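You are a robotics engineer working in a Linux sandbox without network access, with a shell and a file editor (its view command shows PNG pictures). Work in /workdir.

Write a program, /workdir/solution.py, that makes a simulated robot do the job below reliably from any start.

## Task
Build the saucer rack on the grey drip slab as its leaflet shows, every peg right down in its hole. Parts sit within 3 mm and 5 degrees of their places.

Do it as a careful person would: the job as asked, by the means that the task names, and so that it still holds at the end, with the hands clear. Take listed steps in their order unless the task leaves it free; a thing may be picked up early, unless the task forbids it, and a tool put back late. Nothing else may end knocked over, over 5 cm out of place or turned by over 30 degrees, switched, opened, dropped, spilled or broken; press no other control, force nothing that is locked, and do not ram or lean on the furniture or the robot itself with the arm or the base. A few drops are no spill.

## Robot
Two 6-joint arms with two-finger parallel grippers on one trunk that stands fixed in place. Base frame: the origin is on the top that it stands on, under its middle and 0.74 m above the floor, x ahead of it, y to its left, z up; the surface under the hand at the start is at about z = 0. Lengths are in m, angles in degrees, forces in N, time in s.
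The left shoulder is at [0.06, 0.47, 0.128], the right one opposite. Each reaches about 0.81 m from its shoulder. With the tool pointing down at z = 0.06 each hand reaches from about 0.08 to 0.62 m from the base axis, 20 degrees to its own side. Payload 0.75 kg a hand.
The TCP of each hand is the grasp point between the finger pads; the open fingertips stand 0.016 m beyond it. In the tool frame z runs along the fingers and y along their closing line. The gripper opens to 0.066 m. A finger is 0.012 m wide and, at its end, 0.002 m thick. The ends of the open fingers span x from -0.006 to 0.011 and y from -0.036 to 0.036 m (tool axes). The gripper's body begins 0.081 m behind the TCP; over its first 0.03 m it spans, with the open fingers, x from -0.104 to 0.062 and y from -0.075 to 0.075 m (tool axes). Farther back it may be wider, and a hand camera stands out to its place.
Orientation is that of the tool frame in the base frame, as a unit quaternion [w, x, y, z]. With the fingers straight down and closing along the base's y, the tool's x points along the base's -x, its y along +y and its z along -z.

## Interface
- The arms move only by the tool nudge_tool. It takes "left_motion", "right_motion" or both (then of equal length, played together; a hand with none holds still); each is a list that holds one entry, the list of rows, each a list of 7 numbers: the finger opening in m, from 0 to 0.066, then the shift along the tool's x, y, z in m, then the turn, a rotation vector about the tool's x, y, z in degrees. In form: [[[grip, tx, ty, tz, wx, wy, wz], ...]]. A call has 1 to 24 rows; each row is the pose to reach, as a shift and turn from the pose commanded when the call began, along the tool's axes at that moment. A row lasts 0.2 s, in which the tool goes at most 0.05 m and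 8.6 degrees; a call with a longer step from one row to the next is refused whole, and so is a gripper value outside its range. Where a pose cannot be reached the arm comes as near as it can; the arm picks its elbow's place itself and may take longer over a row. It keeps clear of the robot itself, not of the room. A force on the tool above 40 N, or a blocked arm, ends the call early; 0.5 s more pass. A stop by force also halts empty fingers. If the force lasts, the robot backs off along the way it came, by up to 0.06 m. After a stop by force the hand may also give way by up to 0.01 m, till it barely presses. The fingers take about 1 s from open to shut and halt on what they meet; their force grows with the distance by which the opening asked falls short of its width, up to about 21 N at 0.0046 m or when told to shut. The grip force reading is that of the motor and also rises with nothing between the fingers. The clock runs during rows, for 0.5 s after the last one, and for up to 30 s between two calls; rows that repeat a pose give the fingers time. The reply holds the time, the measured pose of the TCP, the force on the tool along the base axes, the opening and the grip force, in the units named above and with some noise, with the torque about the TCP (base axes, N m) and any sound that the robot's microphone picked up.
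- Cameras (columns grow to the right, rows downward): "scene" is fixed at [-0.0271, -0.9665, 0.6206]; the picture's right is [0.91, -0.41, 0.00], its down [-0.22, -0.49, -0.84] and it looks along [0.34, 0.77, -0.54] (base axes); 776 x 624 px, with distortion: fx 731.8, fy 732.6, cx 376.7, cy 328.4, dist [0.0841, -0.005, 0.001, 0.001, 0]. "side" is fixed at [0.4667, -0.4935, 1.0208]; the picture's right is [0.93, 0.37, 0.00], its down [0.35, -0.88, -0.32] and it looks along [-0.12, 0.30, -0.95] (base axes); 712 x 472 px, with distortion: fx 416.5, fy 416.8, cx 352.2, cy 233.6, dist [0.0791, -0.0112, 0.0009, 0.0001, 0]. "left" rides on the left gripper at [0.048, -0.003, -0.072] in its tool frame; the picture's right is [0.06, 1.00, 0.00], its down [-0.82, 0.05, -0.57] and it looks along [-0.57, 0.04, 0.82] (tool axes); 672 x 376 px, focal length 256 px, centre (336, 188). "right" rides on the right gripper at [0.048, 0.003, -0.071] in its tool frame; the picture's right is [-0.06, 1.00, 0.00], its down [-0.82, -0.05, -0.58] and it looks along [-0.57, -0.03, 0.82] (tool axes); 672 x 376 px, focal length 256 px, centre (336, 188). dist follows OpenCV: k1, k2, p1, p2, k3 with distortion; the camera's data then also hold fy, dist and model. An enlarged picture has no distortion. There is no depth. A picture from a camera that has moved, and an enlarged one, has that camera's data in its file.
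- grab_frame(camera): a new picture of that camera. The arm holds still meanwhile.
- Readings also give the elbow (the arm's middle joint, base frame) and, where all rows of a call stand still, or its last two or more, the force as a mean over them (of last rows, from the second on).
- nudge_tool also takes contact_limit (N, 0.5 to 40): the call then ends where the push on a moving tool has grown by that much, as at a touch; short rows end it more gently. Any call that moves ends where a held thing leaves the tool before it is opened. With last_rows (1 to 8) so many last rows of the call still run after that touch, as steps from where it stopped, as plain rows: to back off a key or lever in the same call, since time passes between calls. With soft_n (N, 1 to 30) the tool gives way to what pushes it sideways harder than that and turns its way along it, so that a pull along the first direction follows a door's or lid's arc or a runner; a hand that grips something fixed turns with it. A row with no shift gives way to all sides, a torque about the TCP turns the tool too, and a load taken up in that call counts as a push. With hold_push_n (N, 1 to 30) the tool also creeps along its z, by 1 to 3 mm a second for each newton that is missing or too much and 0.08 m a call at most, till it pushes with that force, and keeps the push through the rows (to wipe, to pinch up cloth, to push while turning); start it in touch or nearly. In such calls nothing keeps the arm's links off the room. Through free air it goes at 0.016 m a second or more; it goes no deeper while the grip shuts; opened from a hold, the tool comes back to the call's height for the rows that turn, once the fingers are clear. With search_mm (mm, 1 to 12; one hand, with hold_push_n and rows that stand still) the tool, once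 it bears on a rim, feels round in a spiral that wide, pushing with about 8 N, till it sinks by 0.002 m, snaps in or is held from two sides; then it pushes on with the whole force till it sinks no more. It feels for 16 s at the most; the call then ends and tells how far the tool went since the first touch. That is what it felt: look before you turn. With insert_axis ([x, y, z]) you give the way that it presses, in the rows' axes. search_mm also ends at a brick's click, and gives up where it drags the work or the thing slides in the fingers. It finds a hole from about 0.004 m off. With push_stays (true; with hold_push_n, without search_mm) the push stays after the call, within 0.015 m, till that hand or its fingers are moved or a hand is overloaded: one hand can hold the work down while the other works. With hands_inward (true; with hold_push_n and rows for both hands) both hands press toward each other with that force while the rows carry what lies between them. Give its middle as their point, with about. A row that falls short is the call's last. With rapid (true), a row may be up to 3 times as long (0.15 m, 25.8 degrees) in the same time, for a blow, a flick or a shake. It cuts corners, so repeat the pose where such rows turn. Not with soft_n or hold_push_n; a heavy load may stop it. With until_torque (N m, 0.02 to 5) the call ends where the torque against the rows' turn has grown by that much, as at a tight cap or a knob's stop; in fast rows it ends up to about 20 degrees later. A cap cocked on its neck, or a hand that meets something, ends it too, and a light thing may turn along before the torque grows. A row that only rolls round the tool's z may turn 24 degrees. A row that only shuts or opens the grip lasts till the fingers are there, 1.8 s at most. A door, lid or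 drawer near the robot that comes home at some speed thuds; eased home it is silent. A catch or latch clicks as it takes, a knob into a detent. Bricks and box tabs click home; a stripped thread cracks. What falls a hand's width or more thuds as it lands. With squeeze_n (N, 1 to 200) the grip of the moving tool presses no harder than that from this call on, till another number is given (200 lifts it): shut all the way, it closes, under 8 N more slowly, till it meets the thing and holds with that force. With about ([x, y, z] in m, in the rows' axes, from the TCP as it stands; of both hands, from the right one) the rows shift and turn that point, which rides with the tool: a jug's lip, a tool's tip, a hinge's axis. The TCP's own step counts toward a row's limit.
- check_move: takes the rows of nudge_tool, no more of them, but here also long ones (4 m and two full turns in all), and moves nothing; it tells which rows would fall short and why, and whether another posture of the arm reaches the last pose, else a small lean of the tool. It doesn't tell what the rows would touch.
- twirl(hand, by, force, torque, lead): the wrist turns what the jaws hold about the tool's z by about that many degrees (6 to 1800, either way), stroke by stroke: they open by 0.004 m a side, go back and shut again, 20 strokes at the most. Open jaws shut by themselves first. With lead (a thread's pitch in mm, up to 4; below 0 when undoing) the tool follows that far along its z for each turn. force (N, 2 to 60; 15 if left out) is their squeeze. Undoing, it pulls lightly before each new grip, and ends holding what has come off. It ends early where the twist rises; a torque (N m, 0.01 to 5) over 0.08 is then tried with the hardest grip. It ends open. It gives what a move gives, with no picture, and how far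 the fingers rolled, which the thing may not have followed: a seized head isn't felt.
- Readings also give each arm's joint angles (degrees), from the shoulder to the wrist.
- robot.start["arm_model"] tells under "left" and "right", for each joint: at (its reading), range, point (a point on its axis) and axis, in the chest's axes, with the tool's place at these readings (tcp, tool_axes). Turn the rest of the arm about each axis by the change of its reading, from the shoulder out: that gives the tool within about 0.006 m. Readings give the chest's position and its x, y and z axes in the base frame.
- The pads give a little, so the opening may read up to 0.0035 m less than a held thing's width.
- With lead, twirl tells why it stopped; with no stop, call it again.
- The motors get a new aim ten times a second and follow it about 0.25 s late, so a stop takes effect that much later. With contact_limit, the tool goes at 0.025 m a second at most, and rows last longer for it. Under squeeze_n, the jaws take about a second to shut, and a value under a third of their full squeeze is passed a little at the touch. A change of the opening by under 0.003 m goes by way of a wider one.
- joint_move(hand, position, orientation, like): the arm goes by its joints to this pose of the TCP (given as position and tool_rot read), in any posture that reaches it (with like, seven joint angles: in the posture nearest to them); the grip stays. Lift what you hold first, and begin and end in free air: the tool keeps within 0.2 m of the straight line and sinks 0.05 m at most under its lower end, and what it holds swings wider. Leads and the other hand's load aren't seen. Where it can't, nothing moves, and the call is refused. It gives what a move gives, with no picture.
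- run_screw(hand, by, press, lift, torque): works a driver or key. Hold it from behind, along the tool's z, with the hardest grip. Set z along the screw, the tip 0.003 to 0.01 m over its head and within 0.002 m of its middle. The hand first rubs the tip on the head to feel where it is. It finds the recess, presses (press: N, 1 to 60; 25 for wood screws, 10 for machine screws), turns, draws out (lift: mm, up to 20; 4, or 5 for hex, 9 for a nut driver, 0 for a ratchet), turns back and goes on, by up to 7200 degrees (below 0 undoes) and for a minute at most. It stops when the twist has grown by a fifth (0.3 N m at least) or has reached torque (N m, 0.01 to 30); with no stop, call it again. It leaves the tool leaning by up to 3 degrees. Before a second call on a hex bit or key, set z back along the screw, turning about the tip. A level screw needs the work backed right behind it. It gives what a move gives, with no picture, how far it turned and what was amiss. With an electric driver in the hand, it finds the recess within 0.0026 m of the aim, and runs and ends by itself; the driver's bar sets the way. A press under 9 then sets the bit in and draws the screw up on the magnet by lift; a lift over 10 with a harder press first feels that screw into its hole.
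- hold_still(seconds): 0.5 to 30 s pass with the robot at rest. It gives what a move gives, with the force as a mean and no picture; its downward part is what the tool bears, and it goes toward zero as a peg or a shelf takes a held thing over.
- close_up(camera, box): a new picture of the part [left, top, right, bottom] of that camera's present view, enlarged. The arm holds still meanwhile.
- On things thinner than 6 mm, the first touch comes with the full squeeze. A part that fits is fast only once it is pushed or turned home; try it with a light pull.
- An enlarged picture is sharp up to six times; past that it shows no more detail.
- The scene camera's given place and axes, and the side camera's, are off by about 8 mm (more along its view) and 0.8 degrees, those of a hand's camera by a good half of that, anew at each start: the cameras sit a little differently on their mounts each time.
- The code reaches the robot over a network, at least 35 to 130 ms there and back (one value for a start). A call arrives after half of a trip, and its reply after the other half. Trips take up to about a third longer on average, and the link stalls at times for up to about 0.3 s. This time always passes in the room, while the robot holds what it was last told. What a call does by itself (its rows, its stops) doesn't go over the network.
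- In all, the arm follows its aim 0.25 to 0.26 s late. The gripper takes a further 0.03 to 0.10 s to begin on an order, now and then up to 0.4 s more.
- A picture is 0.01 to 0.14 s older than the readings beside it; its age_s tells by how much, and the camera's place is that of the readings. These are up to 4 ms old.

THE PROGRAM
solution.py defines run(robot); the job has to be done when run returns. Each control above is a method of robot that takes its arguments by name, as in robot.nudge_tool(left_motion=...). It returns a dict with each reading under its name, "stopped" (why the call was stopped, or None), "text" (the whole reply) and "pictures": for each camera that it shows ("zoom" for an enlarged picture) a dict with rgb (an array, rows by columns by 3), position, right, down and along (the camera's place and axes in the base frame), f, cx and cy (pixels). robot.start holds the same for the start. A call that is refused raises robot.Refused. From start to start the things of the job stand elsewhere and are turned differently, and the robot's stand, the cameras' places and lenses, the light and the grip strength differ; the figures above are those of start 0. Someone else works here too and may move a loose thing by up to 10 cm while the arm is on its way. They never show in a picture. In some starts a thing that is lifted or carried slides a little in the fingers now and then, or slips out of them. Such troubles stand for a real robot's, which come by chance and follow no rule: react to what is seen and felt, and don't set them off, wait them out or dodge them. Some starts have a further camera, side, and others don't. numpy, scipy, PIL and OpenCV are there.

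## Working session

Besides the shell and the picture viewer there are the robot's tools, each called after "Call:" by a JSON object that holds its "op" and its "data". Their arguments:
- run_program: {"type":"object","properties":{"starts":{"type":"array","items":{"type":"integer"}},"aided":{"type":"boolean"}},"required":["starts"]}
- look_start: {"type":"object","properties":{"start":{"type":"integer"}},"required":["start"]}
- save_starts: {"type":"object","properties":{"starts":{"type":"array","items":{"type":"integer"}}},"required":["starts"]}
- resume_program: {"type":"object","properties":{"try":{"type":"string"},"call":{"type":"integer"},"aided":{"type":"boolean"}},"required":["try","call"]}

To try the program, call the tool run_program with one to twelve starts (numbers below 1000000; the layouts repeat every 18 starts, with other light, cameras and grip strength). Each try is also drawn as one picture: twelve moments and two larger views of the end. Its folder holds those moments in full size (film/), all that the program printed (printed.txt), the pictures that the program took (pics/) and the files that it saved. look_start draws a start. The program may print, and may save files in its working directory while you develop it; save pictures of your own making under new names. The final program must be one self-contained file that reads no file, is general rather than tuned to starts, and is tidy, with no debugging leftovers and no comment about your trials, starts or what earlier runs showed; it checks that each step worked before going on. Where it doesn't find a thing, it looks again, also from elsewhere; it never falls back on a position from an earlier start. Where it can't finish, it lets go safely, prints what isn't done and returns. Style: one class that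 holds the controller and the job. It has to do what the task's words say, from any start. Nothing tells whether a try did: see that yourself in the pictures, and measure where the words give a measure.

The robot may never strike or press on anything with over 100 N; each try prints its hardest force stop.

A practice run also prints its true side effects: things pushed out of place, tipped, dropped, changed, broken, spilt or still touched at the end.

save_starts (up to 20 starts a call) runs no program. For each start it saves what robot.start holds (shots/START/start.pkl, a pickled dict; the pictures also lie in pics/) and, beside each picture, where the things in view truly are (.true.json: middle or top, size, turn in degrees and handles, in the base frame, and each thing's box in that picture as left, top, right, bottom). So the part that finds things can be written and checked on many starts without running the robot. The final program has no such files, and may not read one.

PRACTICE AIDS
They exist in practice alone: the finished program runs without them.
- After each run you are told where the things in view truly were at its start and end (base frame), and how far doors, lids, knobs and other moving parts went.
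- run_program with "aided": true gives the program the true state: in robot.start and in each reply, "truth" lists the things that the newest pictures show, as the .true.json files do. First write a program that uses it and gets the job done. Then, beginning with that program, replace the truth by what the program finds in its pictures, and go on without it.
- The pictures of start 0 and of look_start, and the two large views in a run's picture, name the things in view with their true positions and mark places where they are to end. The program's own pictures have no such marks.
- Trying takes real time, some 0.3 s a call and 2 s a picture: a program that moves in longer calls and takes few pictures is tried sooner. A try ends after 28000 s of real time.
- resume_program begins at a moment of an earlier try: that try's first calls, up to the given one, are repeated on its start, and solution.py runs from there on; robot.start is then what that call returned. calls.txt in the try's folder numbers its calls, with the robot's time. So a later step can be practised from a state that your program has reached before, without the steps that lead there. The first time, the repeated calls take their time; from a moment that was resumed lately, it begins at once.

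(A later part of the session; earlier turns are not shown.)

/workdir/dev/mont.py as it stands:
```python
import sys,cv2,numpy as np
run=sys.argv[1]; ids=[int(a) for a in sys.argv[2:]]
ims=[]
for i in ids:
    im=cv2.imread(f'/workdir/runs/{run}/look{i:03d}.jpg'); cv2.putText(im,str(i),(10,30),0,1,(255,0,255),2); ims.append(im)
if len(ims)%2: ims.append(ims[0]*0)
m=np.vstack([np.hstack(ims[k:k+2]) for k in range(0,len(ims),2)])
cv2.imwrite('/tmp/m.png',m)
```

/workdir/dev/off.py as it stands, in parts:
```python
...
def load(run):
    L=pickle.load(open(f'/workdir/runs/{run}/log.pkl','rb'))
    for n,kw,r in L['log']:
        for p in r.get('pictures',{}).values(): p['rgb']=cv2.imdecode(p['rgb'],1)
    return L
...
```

```bash
cd /workdir && sed -n '462,522p' runs/010_start51/trace.txt | grep -v "slip gain 0" | cut -c1-200; echo; sed -n '808,856p' runs/010_start51/trace.txt | cut -c1-200
```

```text
 461.8 c304      go z112 err [-0.5 -0.5 2.3] [0.5 -0.2 0.3] F [-4.1 -7.6 -0.7] gap 8.5
 461.8 c305      look130  HELD 1.00/75 d[0.9 -0.4 2.3 -0.3 0.6 -0.0] sd[0.3 0.2 0.5 0.2 0.3 0.7]
 461.8 c306      look131 zoom HELD 1.00/241 d[-0.3 -0.0 0.6 -0.0 -0.2 -0.0] sd[0.2 0.1 0.4 0.1 0.2 0.7]
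 461.8 c306  PLACE right short peg slab#5 [229.2 -199.3 12.0]
 467.6 c307      travel right [242.7 -198.5 133.8] err [0.5 -1.0 1.0] gap 8.5
 467.6 c308      look132  HELD 1.00/69 d[-0.1 0.1 -0.0 0.0 -0.0 0.0] sd[0.3 0.1 0.5 0.1 0.2 0.7]
 467.6 c309      look133 zoom HELD 0.98/212 d[-0.2 0.1 0.4 0.1 -0.1 0.0] sd[0.2 0.1 0.4 0.1 0.2 0.7]
 470.8 c310      go z114 err [-0.8 -1.0 -0.7] [-0.1 -0.3 0.2] F [1.1 0.7 2.0] gap 8.5
 470.8 c311      look134  HELD 1.00/50 d[-0.1 0.0 0.0 0.1 0.0 0.0] sd[0.5 0.2 0.4 0.1 0.4 0.7]
 470.8 c312      look135 zoom HELD 0.98/162 d[-0.3 0.0 0.2 0.1 0.1 0.0] sd[0.4 0.1 0.4 0.1 0.4 0.7]
 473.7 c313      go z101 err [-0.2 -1.4 -1.2] [-0.4 0.0 -0.0] F [0.8 -0.9 1.3] gap 8.5
 475.2 c314      go z101 err [-0.4 1.6 6.3] [0.9 -0.2 0.0] F [-0.4 0.4 -1.8] gap 8.5
 477.0 c315      go z101 err [-0.5 1.9 0.7] [0.5 -0.1 0.2] F [-0.4 0.0 2.2] gap 8.5
 478.6 c316      go z101 err [-0.7 0.7 0.5] [0.2 0.0 0.0] F [-0.5 0.1 1.4] gap 8.5
 480.6 c317      PUSH z92 err [0.6 1.5 4.8] [0.4 -0.3 0.1] F [-0.9 -1.6 11.9] gap 8.5
 480.6 c318      look136  HELD 1.00/36 d[-0.2 -0.1 0.3 -0.1 0.1 -0.0] sd[0.6 0.2 0.4 0.1 0.5 0.7]
 480.6 c319      look137 zoom HELD 0.97/119 d[-0.6 -0.0 0.2 -0.1 0.5 -0.0] sd[0.5 0.1 0.4 0.1 0.5 0.7]
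 480.6 c319    insert False (0, 0) feet [0.3 2.1 17.5]
 480.6 c319  PRINT The short peg has not gone in; trying again.
 483.6 c320      go z135 err [-1.3 -0.6 -2.0] [-0.3 0.3 0.2] F [-0.2 -1.2 -2.9] gap 8.5
 483.6 c321      look138  HELD 0.98/65 d[-0.3 0.0 0.0 0.0 0.3 -0.0] sd[0.4 0.1 0.4 0.1 0.4 0.7]
 483.6 c322      look139 zoom HELD 0.99/208 d[-0.5 0.0 0.1 0.0 0.4 0.0] sd[0.2 0.1 0.3 0.1 0.2 0.7]
 487.1 c323      travel right [243.3 -198.8 132.7] err [-0.3 0.5 -2.2] gap 8.5
 487.1 c324      look140  HELD 0.99/71 d[-0.0 0.0 0.0 0.0 -0.0 0.0] sd[0.2 0.1 0.4 0.1 0.2 0.7]
 487.1 c325      look141 zoom HELD 0.99/211 d[-0.1 0.0 0.1 0.0 0.1 0.0] sd[0.2 0.1 0.4 0.1 0.2 0.7]
 490.0 c326      go z114 err [1.5 1.1 1.5] [-0.1 -0.4 -0.1] F [2.0 1.8 0.5] gap 8.5
 490.0 c327      look142  HELD 0.98/60 d[-0.0 0.1 -0.0 0.1 0.0 0.0] sd[0.5 0.1 0.4 0.1 0.4 0.8]
 490.0 c328      look143 zoom HELD 0.98/185 d[-0.2 0.0 0.0 0.0 0.2 0.0] sd[0.4 0.1 0.3 0.1 0.3 0.8]
 492.8 c329      go z101 err [1.0 -0.1 1.0] [0.0 -0.2 -0.2] F [0.2 0.5 1.1] gap 8.5
 494.4 c330      go z101 err [0.1 0.2 0.3] [0.0 0.0 0.1] F [0.4 -0.3 0.9] gap 8.5
 496.3 c331      PUSH z92 err [0.9 0.8 4.3] [0.3 -0.3 0.3] F [-1.0 0.1 9.5] gap 8.5
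 496.3 c332      look144  HELD 1.00/38 d[-0.2 -0.2 0.1 -0.1 0.1 -0.0] sd[0.6 0.2 0.4 0.1 0.5 0.8]
 496.3 c333      look145 zoom HELD 0.98/121 d[-0.5 -0.2 -0.0 -0.2 0.4 -0.0] sd[0.5 0.1 0.4 0.1 0.5 0.8]
 496.3 c333    insert False (0, 0) feet [0.7 0.9 16.7]
 496.3 c333  PRINT The short peg has not gone in; trying again.
 499.4 c334      go z134 err [-0.9 -1.1 -0.6] [-0.3 0.2 0.2] F [-0.2 0.6 -2.9] gap 8.5
 499.4 c335      look146  HELD 0.99/70 d[-0.1 0.2 -0.0 0.1 0.1 0.0] sd[0.3 0.1 0.4 0.1 0.3 0.8]
 499.4 c336      look147 zoom HELD 0.99/223 d[-0.2 0.1 0.0 0.1 0.1 0.0] sd[0.2 0.1 0.3 0.1 0.2 0.8]
 502.8 c337      travel right [244.1 -198.9 132.4] err [-0.2 -0.0 0.5] gap 8.5
 502.8 c338      look148  HELD 1.00/65 d[-0.0 0.1 0.0 0.1 -0.0 0.0] sd[0.2 0.1 0.4 0.1 0.2 0.8]
 502.8 c339      look149 zoom HELD 0.99/194 d[-0.1 0.0 0.1 0.0 0.0 0.0] sd[0.2 0.1 0.3 0.1 0.2 0.8]
 505.6 c340      go z113 err [2.1 0.2 1.0] [0.1 -0.3 0.1] F [1.3 0.7 1.8] gap 8.5
 505.6 c341      look150  HELD 1.00/62 d[-0.0 0.1 -0.0 0.1 -0.0 0.0] sd[0.4 0.1 0.4 0.1 0.4 0.8]
 505.6 c342      look151 zoom HELD 0.99/192 d[-0.0 -0.0 -0.1 -0.0 0.1 0.0] sd[0.3 0.1 0.3 0.1 0.3 0.8]
 508.5 c343      go z100 err [0.4 0.3 0.8] [-0.0 -0.3 0.0] F [-0.6 1.1 2.0] gap 8.5
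 510.1 c344      go z100 err [0.5 0.0 0.2] [-0.0 -0.4 0.1] F [1.2 1.9 1.2] gap 8.5
 511.6 c345      go z100 err [-0.7 -0.0 -0.1] [0.2 0.2 0.1] F [-2.1 -2.4 -0.2] gap 8.5
 513.2 c346      go z100 err [-0.4 -0.1 -0.5] [-0.0 0.1 0.2] F [-1.1 -2.4 -0.9] gap 8.5
 515.2 c347      PUSH z91 err [0.1 -0.3 0.2] [-0.1 -0.1 0.3] F [0.2 0.3 2.1] gap 8.5
 515.2 c348      look152  HELD 1.00/34 d[-0.2 -0.2 0.2 -0.1 0.1 -0.0] sd[0.5 0.2 0.4 0.1 0.5 0.8]; holder#7 0.48/21 d[-0.4 0.3 -0.4]

 809.0 c548      go z176 err [-0.7 0.4 -0.4] [0.0 0.3 -0.1] F [-0.9 0.7 -3.3] gap 29.9
 809.0 c549      look229  
 809.0 c549    plan right cup#10 slab#5 0.05
 809.0 c549  PICK right cup#10 [230.5 -414.0 0.1] pitch 0 [0.0 0.0 62.0] yaw 15 real 1416
 811.4 c550      grip 0.066 gap 66.0 0.0
 814.5 c551      travel right [232.3 -413.4 121.1] err [0.6 1.0 -1.5] gap 66.0
 814.5 c552      look230  
 816.6 c553      go z106 err [-0.2 1.0 -0.5] [0.5 -0.1 0.0] F [0.3 0.4 2.4] gap 66.0
 816.6 c554      look231  
 818.9 c555      go z73 err [-0.2 0.5 0.7] [0.2 -0.1 0.1] F [0.9 0.5 2.6] gap 66.0
 820.4 c556      grip 0.0 gap 51.3 32.7
 822.6 c557      go z109 err [-0.5 -0.2 0.6] [0.0 -0.1 0.1] F [-0.7 -0.4 -2.9] gap 51.3
 822.6 c558      look232  HELD 0.99/286 d[0.7 -0.3 -0.0 -0.1 -0.1 -0.0] sd[0.2 0.1 0.3 0.1 0.1 0.7]
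 822.6 c558       slip gain 0.0 [0.0 0.0 0.0 0.0 0.0 0.0] 
 822.6 c558  PLACE right cup slab#5 [268.6 -311.3 12.1]
 826.3 c559      travel right [269.4 -310.4 126.8] err [-1.1 -1.2 0.4] gap 51.3
 826.3 c560      look233  HELD 0.97/286 d[-0.1 -0.0 -0.0 0.0 0.2 -0.0] sd[0.2 0.1 0.2 0.1 0.1 0.7]
 826.3 c560       slip gain 0.0 [-0.0 -0.0 -0.0 0.0 0.0 0.0] 
 828.8 c561      go z108 err [1.0 -1.1 0.7] [-0.4 -0.1 0.3] F [1.1 0.6 2.4] gap 51.3
 828.8 c562      look234  HELD 0.96/285 d[0.0 -0.0 -0.0 -0.0 -0.0 0.0] sd[0.2 0.1 0.3 0.1 0.1 0.7]
 828.8 c562       slip gain 0.0 [-0.0 -0.0 0.0 0.0 0.0 0.0] 
 831.2 c563      go z95 err [-0.6 -0.2 0.1] [-0.1 0.2 -0.2] F [0.7 1.0 1.0] gap 51.3
 832.8 c564      go z95 err [0.1 -0.4 0.1] [-0.1 0.1 0.2] F [-0.8 -0.2 -0.8] gap 51.3
 834.8 c565      PUSH z86 err [1.2 -0.4 4.7] [-0.1 -0.4 0.1] F [-1.9 -5.2 15.2] gap 51.3
 834.8 c566      look235  HELD 0.97/287 d[-0.1 0.6 0.2 0.5 -0.1 0.0] sd[0.2 0.1 0.3 0.1 0.1 0.7]
 834.8 c566       slip gain 0.0 [0.0 0.0 0.0 0.0 0.0 0.0] 
 834.8 c566    insert False (0, 0) feet [1.3 -0.2 5.1]
 834.8 c566  PRINT The cup has not gone in; trying again.
 837.5 c567      go z117 err [0.3 0.4 -0.7] [-0.0 0.2 0.2] F [0.1 0.2 -2.7] gap 51.3
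 837.5 c568      look236  HELD 0.97/287 d[-0.1 0.1 0.1 0.1 0.0 -0.0] sd[0.2 0.1 0.3 0.1 0.1 0.7]
 837.5 c568       slip gain 0.0 [0.0 0.0 0.0 0.0 0.0 0.0] 
 840.8 c569      travel right [269.2 -309.9 126.7] err [-1.2 -1.2 -0.7] gap 51.3
 840.8 c570      look237  HELD 0.99/282 d[-0.1 0.0 0.1 -0.0 0.0 0.0] sd[0.2 0.1 0.2 0.1 0.1 0.7]
 840.8 c570       slip gain 0.0 [0.0 0.0 0.0 0.0 0.0 0.0] 
 843.3 c571      go z108 err [1.2 1.5 0.9] [0.1 -0.3 -0.1] F [0.3 0.5 1.4] gap 51.3
 843.3 c572      look238  HELD 1.00/285 d[0.1 0.0 -0.1 0.0 -0.0 -0.0] sd[0.2 0.1 0.3 0.1 0.1 0.7]
 843.3 c572       slip gain 0.0 [0.0 0.0 0.0 0.0 0.0 0.0] 
 845.8 c573      go z95 err [-0.5 0.2 0.7] [0.0 -0.2 0.2] F [-0.1 -0.1 1.6] gap 51.3
 847.8 c574      PUSH z86 err [0.2 -0.2 -0.0] [-0.0 0.3 -0.0] F [0.4 0.0 1.7] gap 51.3
 847.8 c575      look239  HELD 1.00/287 d[0.2 -0.0 -0.1 -0.0 -0.1 0.0] sd[0.2 0.1 0.3 0.1 0.1 0.8]
 847.8 c575       slip gain 0.0 [0.0 -0.0 0.0 0.0 0.0 0.0] 
 850.1 c576      PUSH z83 err [0.1 -0.1 2.3] [-0.2 -0.0 0.2] F [-1.0 -2.5 13.7] gap 51.3
 850.1 c577      look240  HELD 1.00/287 d[0.1 0.0 -0.1 0.0 -0.0 0.0] sd[0.2 0.1 0.3 0.1 0.1 0.8]
 850.1 c577       slip gain 0.0 [0.0 -0.0 0.0 0.0 0.0 0.0] 
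 850.1 c577    insert True (0, 0) feet [0.1 -0.1 -0.6]
 852.5 c578      grip 0.066 gap 66.0 0.1
 854.5 c579      go z129 err [0.2 0.4 -0.1] [-0.0 0.2 0.3] F [-0.4 -0.2 -3.0] gap 66.0
 854.5 c580      look241  
 854.5 c580  INSPECT real 1496
```

```bash
cd /workdir && sed -n '62,92p' runs/010_start41/trace.txt | cut -c1-190; echo; sed -n '372,412p' runs/010_start41/trace.txt | cut -c1-190; echo;  sed -n '338,356p' runs/010_start38/trace.txt | cut -c1-190
```

```text
  44.1 c25       look8  
  44.1 c25       look9  
  44.1 c25       look10  
  44.1 c25       look11  
  44.1 c25     plan right rail#8 slab#5 0.64
  44.1 c25     plan right rail#9 slab#5 0.60
  44.1 c25   PICK right rail#9 [128.5 -268.9 -0.0] pitch 0 [0.0 0.0 9.0] yaw 0 real 83
  60.6 c26       grip 0.034 gap 34.1 0.0
  65.5 c27       travel right [129.6 -267.2 65.0] err [-0.2 0.5 0.9] gap 34.1
  65.5 c28       look12  slab#5 0.42/62 d[0.8 0.2 -0.2]
  67.7 c29       go z50 err [-0.2 1.1 0.5] [0.3 -0.2 -0.0] F [0.7 0.5 1.4] gap 34.1
  67.7 c30       look13  slab#5 0.33/60 d[-0.1 0.1 0.2]
  70.0 c31       go z20 err [-0.2 0.8 0.6] [0.1 -0.1 0.0] F [1.0 0.4 1.6] gap 34.1
  71.6 c32       grip 0.0 gap 21.3 32.1
  73.8 c33       go z56 err [-1.2 -1.7 -2.9] [-0.7 0.3 -0.1] F [-0.6 -0.6 -6.3] gap 21.3
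  73.8 c34       look14  HELD 0.44/239 d[0.2 0.1 -3.1 -1.3 -3.0 0.5] sd[0.2 0.3 0.4 0.9 0.2 0.2]; pins#6 0.33/21 d[-0.0 0.0 0.1]
  73.8 c34        slip gain 6.7 [-0.0 -0.0 -3.0 -0.0 -6.0 0.0] JUMP
  73.8 c34       look14  HELD 0.99/240 d[0.2 0.0 0.3 1.4 -0.1 -0.7] sd[0.2 0.3 0.3 0.5 0.1 0.2]
  73.8 c34   PLACE right rail slab#5 [330.6 -212.9 12.1]
  77.7 c35       travel right [330.6 -209.6 80.9] err [-2.4 0.6 -2.9] gap 21.3
  77.7 c36       look15  HELD 0.41/232 d[0.1 -0.0 -0.7 -0.2 -0.8 0.2] sd[0.2 0.3 0.3 0.5 0.1 0.2]
  77.7 c36        slip gain 15.5 [0.0 -0.0 -2.0 -0.0 -13.0 0.0] JUMP
  77.7 c36       look15  HELD 0.97/182 d[-0.6 -0.0 -0.8 0.2 3.6 -1.0] sd[0.2 0.3 0.3 0.5 0.1 0.2]
  80.9 c37       go z61 err [1.2 0.7 -0.1] [0.1 -0.1 -0.1] F [-3.0 -4.0 -0.7] gap 21.3
  80.9 c38       look16  HELD 0.99/185 d[-0.0 0.0 -0.0 0.0 0.0 -0.0] sd[0.2 0.2 0.3 0.5 0.1 0.2]; slab#5 0.38/58 d[0.1 -0.1 -0.1]
  80.9 c38        slip gain 0.0 [0.0 -0.0 -0.0 0.0 0.0 0.0] 
  83.2 c39       go z48 err [0.1 0.1 -0.3] [0.2 -0.1 0.4] F [1.5 0.3 0.4] gap 21.3
  84.8 c40       go z48 err [-0.6 0.7 -0.7] [0.2 0.2 0.1] F [-1.6 -3.0 -0.6] gap 21.3
  86.4 c41       go z48 err [-1.0 0.1 -0.4] [-0.1 0.4 -0.1] F [0.0 -0.7 -2.0] gap 21.3
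  88.0 c42       go z48 err [-0.3 -0.0 -0.2] [-0.1 0.2 0.1] F [0.7 2.4 -1.7] gap 21.3
  90.0 c43       PUSH z39 err [0.6 0.8 0.4] [-0.1 0.0 -0.2] F [0.4 1.3 1.9] gap 21.3

 355.4 c237      look106  
 357.4 c238      go z144 err [1.4 0.1 -7.7] [-1.3 0.1 0.0] F [3.1 9.4 2.4] gap 21.6
 357.4 c239      look107  
 360.0 c240      go z95 err [-0.2 -0.6 -1.8] [0.3 0.0 -0.2] F [1.6 7.9 0.2] gap 21.6
 361.6 c241      go z95 err [1.4 0.1 2.8] [0.3 -0.5 0.1] F [-2.7 -7.0 -1.3] gap 21.6
 363.2 c242      go z95 err [-0.2 -0.8 -0.4] [-0.4 0.3 -0.0] F [-1.5 -3.3 0.1] gap 21.6
 364.9 c243      grip 0.0 gap 8.6 31.4
 367.1 c244      go z129 err [0.3 1.2 1.3] [0.2 -0.0 -0.1] F [-2.2 -8.3 -2.9] gap 8.6
 367.1 c245      look108  HELD 0.86/145 d[-0.1 -0.4 0.9 -0.3 -0.1 -0.0] sd[0.3 0.2 0.5 0.1 0.2 0.7]
 367.1 c245       slip gain 0.1 [0.0 0.0 -1.0 0.0 0.0 0.0] 
 367.1 c246      look109 zoom HELD 0.92/359 d[-0.3 0.0 1.1 -0.0 -0.4 0.0] sd[0.2 0.1 0.4 0.1 0.1 0.7]
 367.1 c246  PLACE right tall peg slab#5 [330.4 -132.8 12.1]
 372.4 c247      travel right [347.7 -131.8 151.5] err [-0.4 -0.7 1.3] gap 8.6
 372.4 c248      look110  HELD 0.97/152 d[-0.2 0.1 0.3 0.1 -0.1 -0.0] sd[0.2 0.2 0.4 0.1 0.1 0.7]
 372.4 c248       slip gain 11.0 [2.0 -0.0 -11.0 -0.0 -14.0 0.0] JUMP
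 372.4 c248      look110  HELD 0.87/154 d[-16.1 -0.0 -6.5 -0.1 11.2 0.0] sd[0.6 0.2 0.7 0.1 0.3 0.8]
 372.4 c249      look111 zoom HELD 0.99/366 d[-2.9 0.1 -0.7 0.0 1.9 -0.0] sd[0.2 0.1 0.4 0.1 0.1 0.8]
 375.9 c250      go z130 err [0.6 -0.2 -1.1] [-0.1 0.4 -0.3] F [1.1 -0.1 0.8] gap 8.6
 375.9 c251      look112  HELD 0.91/97 d[0.4 0.1 -0.3 0.0 -0.2 -0.0] sd[0.4 0.2 0.4 0.1 0.3 0.8]
 375.9 c251       slip gain 1.0 [2.0 -0.0 -3.0 -0.0 -3.0 0.0] 
 375.9 c252      look113 zoom HELD 0.95/224 d[0.5 -0.0 -0.1 -0.0 -0.2 -0.0] sd[0.3 0.1 0.3 0.1 0.2 0.8]
 378.6 c253      go z117 err [0.2 -0.6 -1.0] [-0.0 0.1 -0.2] F [1.7 0.0 1.3] gap 8.6
 380.3 c254      go z117 err [0.4 0.3 0.5] [-0.1 0.1 0.3] F [-0.3 -0.1 -2.5] gap 8.6
 382.3 c255      PUSH z108 err [0.3 0.2 1.0] [0.2 -0.1 -0.2] F [-0.1 0.8 1.9] gap 8.6
 382.3 c256      look114  HELD 0.94/66 d[-0.6 -0.5 0.3 -0.4 0.6 0.0] sd[0.5 0.2 0.4 0.1 0.3 0.8]; slab#5 0.31/45 d[0.3 -0.1 0.2]
 382.3 c256       slip gain 0.0 [-0.0 0.0 -0.0 0.0 0.0 0.0] 
 382.3 c257      look115 zoom HELD 0.97/156 d[-0.1 -0.1 -0.1 -0.1 0.1 0.0] sd[0.3 0.1 0.3 0.1 0.2 0.8]
 385.1 c258      PUSH z93 err [1.8 0.9 6.2] [0.4 -0.4 0.1] F [0.8 -1.0 13.3] gap 8.6
 385.1 c259      look116  HELD 0.97/61 d[-0.6 -0.7 0.3 -0.5 0.6 0.0] sd[0.5 0.2 0.4 0.1 0.4 0.8]; slab#5 0.25/40 d[0.2 -0.1 -0.3]
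 385.1 c259       slip gain 0.3 [-0.0 0.0 -0.0 0.0 1.0 0.0] 
 385.1 c260      look117 zoom HELD 0.94/144 d[-0.8 -0.2 -0.2 -0.1 0.6 0.0] sd[0.4 0.1 0.3 0.1 0.2 0.8]
 385.1 c260    insert True (0, 0) feet [1.1 0.8 3.6]
 387.7 c261      grip 0.022 gap 21.6 0.0
 389.8 c262      go z145 err [-1.0 -1.1 0.0] [0.2 -0.2 -0.1] F [0.5 0.0 -2.1] gap 21.6
 389.8 c263      look118  
 389.8 c263    plan right tall peg#13 slab#5 0.12
 389.8 c263    plan right tall peg#15 slab#5 0.47
 389.8 c263    plan right tall peg#16 slab#5 0.11
 389.8 c263  PICK right tall peg#16 [229.3 1.0 5.9] pitch 0 [0.0 0.0 78.0] yaw 75 real 641
 394.7 c264      travel right [229.9 3.2 158.9] err [-0.1 -0.4 -0.9] gap 21.6
 394.7 c265      look119  

 329.0 c218      grip 0.0 gap 8.6 26.8
 331.2 c219      go z113 err [0.4 -0.4 1.3] [-0.2 -0.0 -0.0] F [-5.6 -6.2 -1.3] gap 8.6
 331.2 c220      look95  HELD 0.95/59 d[-0.4 -0.1 -0.3 -0.1 0.4 -0.0] sd[1.3 0.2 0.5 0.2 1.1 0.7]
 331.2 c220       slip gain 0.5 [-0.0 0.0 -0.0 0.0 -1.0 -0.0] 
 331.2 c221      look96 zoom HELD 0.89/170 d[-5.6 0.3 -0.3 0.4 5.8 0.0] sd[0.5 0.1 0.4 0.1 0.5 0.7]
 331.2 c221  PLACE right short peg slab#5 [249.0 -254.3 12.1]
 337.1 c222      travel right [257.3 -254.0 137.6] err [-0.2 0.3 1.3] gap 8.6
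 337.1 c223      look97  HELD 0.57/54 d[0.3 -0.1 -0.2 -0.1 -0.1 -0.0] sd[0.6 0.2 0.4 0.1 0.6 0.7]
 337.1 c223       slip gain 55.3 [-0.0 -0.0 -0.0 0.0 -5.0 -0.0] JUMP
 337.1 c223      look97  HELD 1.00/46 d[0.5 -0.2 -0.3 -0.3 -0.3 -0.0] sd[0.5 0.2 0.8 0.1 0.5 0.8]
 337.1 c224      look98 zoom HELD 0.98/142 d[-0.3 0.0 0.5 -0.0 -0.3 0.0] sd[0.3 0.1 0.5 0.1 0.3 0.8]
 340.9 c225      go z119 err [0.6 -0.7 -0.8] [-0.1 0.2 -0.1] F [0.0 2.2 1.5] gap 8.6
 340.9 c226      look99  HELD 1.00/57 d[-0.1 0.0 -0.0 0.0 0.1 0.0] sd[0.5 0.2 0.5 0.1 0.5 0.8]
 340.9 c226       slip gain 0.0 [-0.0 -0.0 -0.0 0.0 0.0 0.0] 
 340.9 c227      look100 zoom HELD 0.99/169 d[-0.2 0.0 0.1 0.0 0.1 0.0] sd[0.5 0.1 0.4 0.1 0.4 0.8]
 343.8 c228      go z106 err [-0.1 0.6 0.7] [0.4 -0.1 -0.3] F [0.5 -0.3 1.4] gap 8.6
 345.4 c229      go z106 err [-0.2 0.5 0.3] [0.2 -0.1 -0.4] F [0.3 0.8 0.8] gap 8.6
 347.1 c230      go z106 err [0.0 -0.2 -0.1] [-0.1 0.2 0.5] F [-1.5 -0.8 -0.1] gap 8.6
 349.1 c231      PUSH z97 err [0.3 -0.1 0.4] [-0.0 -0.1 0.1] F [0.2 -0.3 1.2] gap 8.6
```

```bash
cd /workdir && sed -n '660,730p' runs/010_start46/trace.txt | grep -v "slip gain 0" | cut -c1-190; for s in 38 41 46 51; do grep -E "insert" runs/010_start$s/trace.txt | cut -c14-80 | sed 's/ *insert//; s/feet//' | tr '\n' ';'; echo; done
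```

```text
 644.2 c445      look203 zoom HELD 0.90/133 d[0.2 -0.1 -0.1 -0.1 -0.1 -0.0] sd[0.5 0.1 0.2 0.1 0.4 0.8]
 644.2 c445    insert True (0, 0) feet [2.1 0.0 -0.4]
 646.8 c446      grip 0.022 gap 22.6 0.1
 648.8 c447      go z143 err [-1.4 -2.9 -3.6] [-0.6 0.3 -0.4] F [-0.1 0.2 -2.6] gap 22.6
 648.8 c448      look204  
 648.8 c448    plan right bar#11 slab#5 0.22
 648.8 c448    plan right bar#12 slab#5 0.16
 648.8 c448  PICK right bar#12 [432.9 -396.9 -0.1] pitch 0 [0.0 0.0 7.5] yaw 0 real 1132
 651.0 c449      grip 0.03 gap 30.4 0.1
 654.8 c450      travel right [434.9 -396.8 63.4] err [-1.0 1.9 0.6] gap 30.4
 654.8 c451      look205  
 656.9 c452      go z48 err [0.7 1.6 0.2] [0.0 0.0 0.5] F [0.2 -0.5 1.3] gap 30.4
 656.9 c453      look206  
 659.2 c454      go z18 err [0.3 -0.1 -1.0] [-0.1 -0.4 0.2] F [1.3 0.3 1.7] gap 30.4
 661.0 c455      grip 0.0 gap 16.8 33.3
 663.2 c456      go z52 err [-3.3 -0.8 -5.8] [-0.2 1.1 -0.2] F [-0.6 -0.6 -2.6] gap 16.8
 663.2 c457      look207  HELD 0.97/119 d[-0.4 0.1 0.5 0.1 1.0 -0.5] sd[0.2 0.2 0.3 0.8 0.2 0.2]
 663.2 c457  PLACE right bar slab#5 [286.6 -87.8 112.1]
 668.4 c458      travel right [289.3 -32.7 176.0] err [0.8 -1.0 -6.9] gap 16.8
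 668.4 c459      look208  HELD 0.94/115 d[-0.1 -0.0 -1.6 -0.2 0.7 0.2] sd[0.1 0.2 0.2 0.7 0.2 0.2]; tall peg#13 0.12/17 d[0.1 0.3 -0.2]
 671.4 c460      go z159 err [-0.5 1.1 -1.2] [-0.3 0.1 -0.3] F [2.8 5.7 -0.4] gap 16.8
 671.4 c461      look209  HELD 0.90/115 d[0.1 0.0 -0.3 0.0 0.1 -0.0] sd[0.2 0.2 0.3 0.6 0.2 0.2]
 671.4 c461       slip gain 7.6 [2.0 -0.0 0.0 -0.0 -3.0 0.0] JUMP
 671.4 c461      look209  HELD 0.90/115 d[1.6 0.0 -0.2 -0.0 2.8 0.0] sd[0.2 0.2 0.3 0.7 0.3 0.2]
 674.3 c462      go z150 err [0.4 0.1 -0.3] [0.3 -0.1 -0.4] F [3.1 5.2 0.3] gap 16.8
 676.0 c463      go z150 err [0.1 0.2 -1.0] [0.1 -0.2 -0.1] F [-2.2 -4.5 -0.9] gap 16.8
 677.8 c464      PUSH z143 err [0.1 1.1 2.0] [0.2 -0.1 0.2] F [-0.1 0.2 4.2] gap 16.8
 679.4 c465      go z143 err [-1.6 0.6 1.3] [-0.1 -0.1 0.2] F [-0.3 -1.0 3.2] gap 16.8
 681.0 c466      go z143 err [-0.1 0.2 0.5] [-0.0 0.1 -0.0] F [-0.3 -0.5 3.4] gap 16.8
 683.8 c467      PUSH z138 err [2.2 -0.5 1.9] [-0.2 -0.3 0.0] F [-3.2 -3.5 0.2] gap 16.8
 683.8 c468      look210  HELD 0.69/121 d[-0.3 0.1 1.6 0.4 3.1 0.1] sd[0.2 0.2 0.4 0.7 0.3 0.2]
 683.8 c468       slip gain 28.1 [6.0 -0.0 -3.0 0.0 2.0 -0.0] JUMP
 683.8 c468      look210  HELD 0.84/116 d[2.7 0.1 -1.7 0.1 0.2 -0.1] sd[0.5 0.2 0.4 0.7 0.2 0.2]
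 683.8 c468    insert False (0, 0) feet [0.2 -0.5 14.8 -1.8 -0.2 8.0]
 683.8 c468  PRINT The bar has not gone in; trying again.
 687.0 c469      go z172 err [0.7 -0.6 -0.8] [-0.4 0.1 0.2] F [-0.6 0.8 -2.6] gap 16.8
 687.0 c470      look211  HELD 0.85/117 d[0.4 -0.0 -0.2 -0.1 0.2 -0.0] sd[0.4 0.2 0.3 0.6 0.2 0.2]
 687.0 c470       slip gain 4.9 [4.0 0.0 -3.0 -0.0 -1.0 0.0] 
 690.0 c471      travel right [291.3 -32.8 176.3] err [-0.2 0.0 -1.0] gap 16.8
 690.0 c472      look212  HELD 0.84/118 d[0.3 -0.0 -0.2 -0.0 0.1 0.0] sd[0.3 0.2 0.3 0.6 0.2 0.2]
 690.0 c472       slip gain 5.0 [4.0 0.0 -3.0 -0.0 -1.0 0.0] JUMP
 690.0 c472      look212  HELD 0.96/125 d[6.3 -0.1 -3.6 -0.0 1.8 -0.1] sd[0.2 0.2 0.3 0.6 0.2 0.2]
 693.2 c473      go z158 err [1.0 -0.4 1.2] [0.1 0.0 0.1] F [2.3 5.1 1.0] gap 16.8
 693.2 c474      look213  HELD 0.90/125 d[0.1 -0.0 -0.1 0.1 -0.1 0.0] sd[0.2 0.2 0.2 0.6 0.2 0.2]
 693.2 c474       slip gain 3.2 [6.0 -0.0 -3.0 -0.0 -3.0 0.0] 
 695.8 c475      go z149 err [0.1 0.2 -0.8] [0.1 -0.2 -0.0] F [3.1 4.6 -0.1] gap 16.8
 697.6 c476      PUSH z142 err [1.3 -0.2 -0.9] [0.1 0.1 -0.2] F [0.0 0.5 2.2] gap 16.8
 699.2 c477      go z142 err [-0.7 -0.4 -1.5] [-0.1 0.2 -0.3] F [-0.7 -0.7 -1.1] gap 16.8
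 700.8 c478      go z142 err [0.2 0.6 0.8] [-0.1 0.1 0.1] F [-0.6 0.5 -2.4] gap 16.8
 702.4 c479      go z142 err [0.7 -0.7 -0.7] [-0.2 -0.2 0.1] F [2.3 4.3 0.5] gap 16.8
 704.0 c480      go z142 err [-0.1 -0.4 -0.0] [-0.1 0.1 -0.2] F [-1.3 -2.4 -1.0] gap 16.8
 706.9 c481      PUSH z138 err [-0.4 -1.0 -1.4] [-0.3 -0.1 -0.1] F [-2.8 -4.1 -0.2] gap 16.8
 706.9 c482      look214  HELD 0.97/125 d[0.2 -0.0 -0.1 -0.0 -0.0 -0.0] sd[0.2 0.2 0.2 0.5 0.2 0.2]
 706.9 c482       slip gain 2.1 [6.0 -0.0 -3.0 -0.0 -3.0 0.0] 
 709.2 c483      PUSH z128 err [0.9 1.4 3.9] [0.1 -0.3 -0.2] F [1.4 -0.3 7.0] gap 16.8
 709.2 c484      look215  HELD 0.97/126 d[-0.1 -0.0 -0.1 -0.1 1.1 0.0] sd[0.2 0.2 0.3 0.5 0.2 0.2]
 709.2 c484    insert True (0, 0) feet [1.4 1.4 1.4 -0.0 1.2 0.2]
 711.4 c485      grip 0.03 gap 29.9 0.0
 713.4 c486      go z176 err [0.6 -0.9 -0.6] [-0.0 -0.2 -0.2] F [-0.3 0.3 -1.9] gap 29.9
 713.4 c487      look216  
 713.4 c487    plan right bar#11 slab#5 0.18
 713.4 c487  PICK right bar#11 [413.0 -489.6 -0.0] pitch 0 [0.0 0.0 7.5] yaw 0 real 1292
 718.5 c488      travel right [414.8 -488.9 63.5] err [-3.1 2.1 -6.2] gap 29.9
 718.5 c489      look217  
 720.3 c490      go z48 err [0.6 3.5 -0.1] [0.4 0.1 0.1] F [0.8 -0.2 1.1] gap 29.9
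 720.3 c491      look218  
 722.5 c492      go z18 err [0.3 1.9 0.1] [0.1 0.2 0.2] F [1.0 0.3 0.7] gap 29.9
 724.1 c493      go z18 err [0.6 0.4 0.8] [0.1 -0.0 -0.1] F [3.5 -0.2 -1.6] gap 29.9
 True (0, 0)  [0.0 -0.4 -0.2 -0.2 -0.4 -0.3]; True (0, 0)  [-0.6 0.1 -0.0 -0.6 0.1 -0.3]; True (0, 0)  [0.6 0.2 0.0]; True (0, 0)  [0.6 -0.2 -0.0]; True (0, 0)  [0.0 1.1 0.1]; True (0, 0)  [-0.3 0.4 0.1]; True (0, 0)  [1.1 -0.0 0.1]; True (0, 0)  [1.0 -0.3 -0.2]; True (0, 0)  [1.6 -0.3 3.1]; True (0, 0)  [1.5 0.5 2.7]; True (0, 0)  [1.4 0.6 2.3]; True (0, 0)  [1.5 0.6 1.8]; True (0, 0)  [0.3 0.3 0.7 0.1 0.2 0.1]; True (0, 0)  [1.0 1.8 0.8 1.7 1.7 -0.2]; True (0, 0)  [0.4 -0.2 -0.6];
 True (0, 0)  [0.4 0.8 0.1 0.4 0.8 -0.0]; True (0, 0)  [-0.1 0.7 -0.2 0.4 0.7 -0.5]; True (0, 0)  [0.5 0.8 -0.2]; True (0, 0)  [0.2 0.6 -0.4]; True (0, 0)  [0.7 0.7 -0.4]; True (0, 0)  [0.2 0.8 -0.1]; True (0, 0)  [0.4 -0.2 -0.2]; True (0, 0)  [0.8 0.2 -0.2]; True (0, 0)  [1.1 0.8 3.6]; True (0, 0)  [1.9 0.1 3.2]; True (0, 0)  [1.1 0.1 2.9]; True (0, 0)  [1.7 0.1 2.7]; True (0, 0)  [0.8 1.2 0.8 0.6 1.3 -0.0]; True (0, 0)  [2.2 1.9 0.4 2.8 1.9 -0.3]; True (0, 0)  [-0.4 -0.5 -0.4];
 True (0, 0)  [0.2 -0.6 -0.2 -0.6 -0.6 -0.1]; True (0, 0)  [-0.4 -0.6 -0.3 -0.2 -0.6 -0.2]; True (0, 0)  [0.4 0.4 0.1]; True (0, 0)  [1.2 1.0 0.2]; True (0, 0)  [0.6 0.5 -0.1]; True (0, 0)  [0.7 -0.1 0.2]; True (0, 0)  [1.1 0.1 0.2]; False (0, 0)  [1.0 -2.7 13.5]; False (0, 0)  [0.6 -2.3 12.6]; False (0.9, 0)  [1.4 -3.6 12.9]; True (-0.9, 0)  [-0.5 -1.5 3.2]; True (0, 0)  [0.5 1.1 0.4]; True (0, 0)  [1.1 0.0 1.8]; True (0, 0)  [2.6 1.0 2.0]; True (0, 0)  [0.5 0.7 0.3]; True (0, 0)  [2.1 0.0 -0.4]; False (0, 0)  [0.2 -0.5 14.8 -1.8 -0.2 8.0]; True (0, 0)  [1.4 1.4 1.4 -0.0 1.2 0.2]; True (0, 0)  [1.9 2.4 0.7 0.4 2.3 -0.1]; True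 (0, 0)  [0.7 -0.5 -0.6];
 True (0, 0)  [-0.0 -0.0 -0.3 0.1 -0.0 -0.5]; True (0, 0)  [-0.0 0.0 -0.1 0.5 0.0 -0.1]; True (0, 0)  [0.6 1.0 0.3 0.7 1.0 0.5]; False (0, 0)  [0.3 0.7 17.0]; False (0, 0)  [0.6 0.9 17.1]; False (0.9, 0)  [1.8 1.8 18.0]; True (-0.9, 0)  [-0.0 0.7 0.1]; True (0, 0)  [-0.8 -0.3 0.1]; True (0, 0)  [0.4 1.0 0.2]; True (0, 0)  [0.9 0.6 -0.0]; True (0, 0)  [0.0 0.4 0.6]; False (0, 0)  [0.3 2.1 17.5]; False (0, 0)  [0.7 0.9 16.7]; True (0.9, 0)  [1.4 0.5 0.3]; True (0, 0)  [1.1 0.6 3.2]; True (0, 0)  [1.6 0.7 2.7]; True (0, 0)  [0.9 0.3 2.5]; True (0, 0)  [2.5 0.3 2.4]; True (0, 0)  [0.8 1.1 0.8 0.6 1.2 1.0]; True (0, 0)  [0.8 1.4 0.7 1.4 1.4 -0.2]; False (0, 0)  [1.3 -0.2 5.1]; True (0, 0)  [0.1 -0.1 -0.6];
```

```bash
cd /workdir && python3 dev/mont.py 010_start46 208 209 210 212 && cat > dev/tr1.py <<'EOF'
"""true poses of a kind at each picture: run name-part first last"""
import sys,pickle
L=pickle.load(open(f'/workdir/runs/{sys.argv[1]}/log.pkl','rb'))
for k,(n,kw,r) in enumerate(L['log']):
    if int(sys.argv[3])<=k+1<=int(sys.argv[4]):
        if 'right_position' in r and n!='grab_frame': print(k+1,n,r['right_position'])
        if n in('grab_frame','close_up'):
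            t=r.get('truth') or []
            t=t['things'] if isinstance(t,dict) else t
            print(k+1,n,[{a:b for a,b in x.items() if a not in('box','size','name','handles','boxes')} for x in t if sys.argv[2] in x['name']])
EOF
python3 dev/tr1.py 010_start46 "handle bar" 455 484 | cut -c1-250; python3 dev/tr1.py 010_start41 "tall peg" 255 264 | cut -c1-420
```

```text
455 nudge_tool [0.4333, -0.3915, 0.0177]
456 nudge_tool [0.43, -0.392, 0.0468]
457 grab_frame [{'centre': [0.429, -0.392, 0.035], 'yaw': -175.0, 'tilt': 1, 'foot_top_z': [0.028, 0.042]}, {'centre': [0.414, -0.484, 0.006], 'yaw': -158.0, 'tilt': 0, 'foot_top_z': [0.0, 0.012]}]
458 nudge_tool [0.2827, -0.0314, 0.172]
459 grab_frame [{'centre': [0.282, -0.03, 0.156], 'yaw': -180.0, 'tilt': 2, 'foot_top_z': [0.148, 0.163]}, {'centre': [0.414, -0.484, 0.006], 'yaw': -158.0, 'tilt': 0, 'foot_top_z': [0.0, 0.012]}]
460 nudge_tool [0.2811, -0.084, 0.1597]
461 grab_frame [{'centre': [0.281, -0.083, 0.144], 'yaw': 179.0, 'tilt': 1, 'foot_top_z': [0.136, 0.151]}, {'centre': [0.414, -0.484, 0.006], 'yaw': -158.0, 'tilt': 0, 'foot_top_z': [0.0, 0.012]}]
462 nudge_tool [0.2791, -0.0852, 0.151]
463 nudge_tool [0.2788, -0.0851, 0.1503]
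464 nudge_tool [0.2787, -0.0842, 0.1463]
465 nudge_tool [0.279, -0.0847, 0.1458]
466 nudge_tool [0.2805, -0.0851, 0.145]
467 nudge_tool [0.2843, -0.0854, 0.1422]
468 grab_frame [{'centre': [0.285, -0.084, 0.126], 'yaw': 180.0, 'tilt': 5, 'foot_top_z': [0.116, 0.137]}, {'centre': [0.414, -0.484, 0.006], 'yaw': -158.0, 'tilt': 0, 'foot_top_z': [0.0, 0.012]}]
469 nudge_tool [0.2851, -0.0861, 0.1734]
470 grab_frame [{'centre': [0.285, -0.085, 0.158], 'yaw': 180.0, 'tilt': 5, 'foot_top_z': [0.147, 0.168]}, {'centre': [0.414, -0.484, 0.006], 'yaw': -158.0, 'tilt': 0, 'foot_top_z': [0.0, 0.012]}]
471 nudge_tool [0.2838, -0.0305, 0.1775]
472 grab_frame [{'centre': [0.285, -0.029, 0.162], 'yaw': 180.0, 'tilt': 1, 'foot_top_z': [0.155, 0.168]}, {'centre': [0.414, -0.484, 0.006], 'yaw': -158.0, 'tilt': 0, 'foot_top_z': [0.0, 0.012]}]
473 nudge_tool [0.2818, -0.0861, 0.1613]
474 grab_frame [{'centre': [0.284, -0.084, 0.146], 'yaw': 180.0, 'tilt': 1, 'foot_top_z': [0.139, 0.153]}, {'centre': [0.414, -0.484, 0.006], 'yaw': -158.0, 'tilt': 0, 'foot_top_z': [0.0, 0.012]}]
475 nudge_tool [0.2781, -0.0857, 0.1493]
476 nudge_tool [0.2792, -0.086, 0.1422]
477 nudge_tool [0.279, -0.0863, 0.1418]
478 nudge_tool [0.2799, -0.0853, 0.1441]
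479 nudge_tool [0.2804, -0.0866, 0.1425]
480 nudge_tool [0.2796, -0.0863, 0.1432]
481 nudge_tool [0.2807, -0.0865, 0.1378]
482 grab_frame [{'centre': [0.283, -0.085, 0.123], 'yaw': 180.0, 'tilt': 1, 'foot_top_z': [0.116, 0.13]}, {'centre': [0.414, -0.484, 0.006], 'yaw': -158.0, 'tilt': 0, 'foot_top_z': [0.0, 0.012]}]
483 nudge_tool [0.2811, -0.084, 0.1331]
484 grab_frame [{'centre': [0.283, -0.082, 0.118], 'yaw': 180.0, 'tilt': 0, 'foot_top_z': [0.112, 0.124]}, {'centre': [0.414, -0.484, 0.006], 'yaw': -158.0, 'tilt': 0, 'foot_top_z': [0.0, 0.012]}]
255 nudge_tool [0.3294, -0.1407, 0.1098]
256 grab_frame [{'centre': [0.308, 0.045, 0.062], 'yaw': 90.0, 'tilt': 0, 'foot_top_z': [0.006, 0.118]}, {'centre': [0.352, 0.001, 0.062], 'yaw': 90.0, 'tilt': 0, 'foot_top_z': [0.006, 0.118]}, {'centre': [0.323, -0.133, 0.077], 'yaw': 15.0, 'tilt': 3, 'foot_top_z': [0.021, 0.133]}, {'centre': [0.22, 0.0, 0.062], 'yaw': 90.0, 'tilt': 0, 'foot_top_z': [0.006, 0.118]}]
257 close_up [{'centre': [0.308, 0.045, 0.062], 'yaw': 90.0, 'tilt': 0, 'foot_top_z': [0.006, 0.118]}, {'centre': [0.352, 0.001, 0.062], 'yaw': 90.0, 'tilt': 0, 'foot_top_z': [0.006, 0.118]}, {'centre': [0.323, -0.133, 0.077], 'yaw': 15.0, 'tilt': 3, 'foot_top_z': [0.021, 0.133]}, {'centre': [0.22, 0.0, 0.062], 'yaw': 90.0, 'tilt': 0, 'foot_top_z': [0.006, 0.118]}]
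258 nudge_tool [0.3302, -0.1402, 0.1]
259 grab_frame [{'centre': [0.308, 0.045, 0.062], 'yaw': 90.0, 'tilt': 0, 'foot_top_z': [0.006, 0.118]}, {'centre': [0.352, 0.001, 0.062], 'yaw': 90.0, 'tilt': 0, 'foot_top_z': [0.006, 0.118]}, {'centre': [0.324, -0.132, 0.068], 'yaw': 16.0, 'tilt': 4, 'foot_top_z': [0.012, 0.124]}, {'centre': [0.22, 0.0, 0.062], 'yaw': 90.0, 'tilt': 0, 'foot_top_z': [0.006, 0.118]}]
260 close_up [{'centre': [0.308, 0.045, 0.062], 'yaw': 90.0, 'tilt': 0, 'foot_top_z': [0.006, 0.118]}, {'centre': [0.352, 0.001, 0.062], 'yaw': 90.0, 'tilt': 0, 'foot_top_z': [0.006, 0.118]}, {'centre': [0.324, -0.132, 0.068], 'yaw': 16.0, 'tilt': 4, 'foot_top_z': [0.012, 0.124]}, {'centre': [0.22, 0.0, 0.062], 'yaw': 90.0, 'tilt': 0, 'foot_top_z': [0.006, 0.118]}]
261 nudge_tool [0.3304, -0.1401, 0.0998]
262 nudge_tool [0.3296, -0.1412, 0.1448]
263 grab_frame [{'centre': [0.308, 0.045, 0.062], 'yaw': 90.0, 'tilt': 0, 'foot_top_z': [0.006, 0.118]}, {'centre': [0.352, 0.001, 0.062], 'yaw': 90.0, 'tilt': 0, 'foot_top_z': [0.006, 0.118]}, {'centre': [0.321, -0.133, 0.068], 'yaw': 16.0, 'tilt': 0, 'foot_top_z': [0.012, 0.124]}, {'centre': [0.22, 0.0, 0.062], 'yaw': 90.0, 'tilt': 0, 'foot_top_z': [0.006, 0.118]}]
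264 nudge_tool [0.2275, -0.0074, 0.1588]
```

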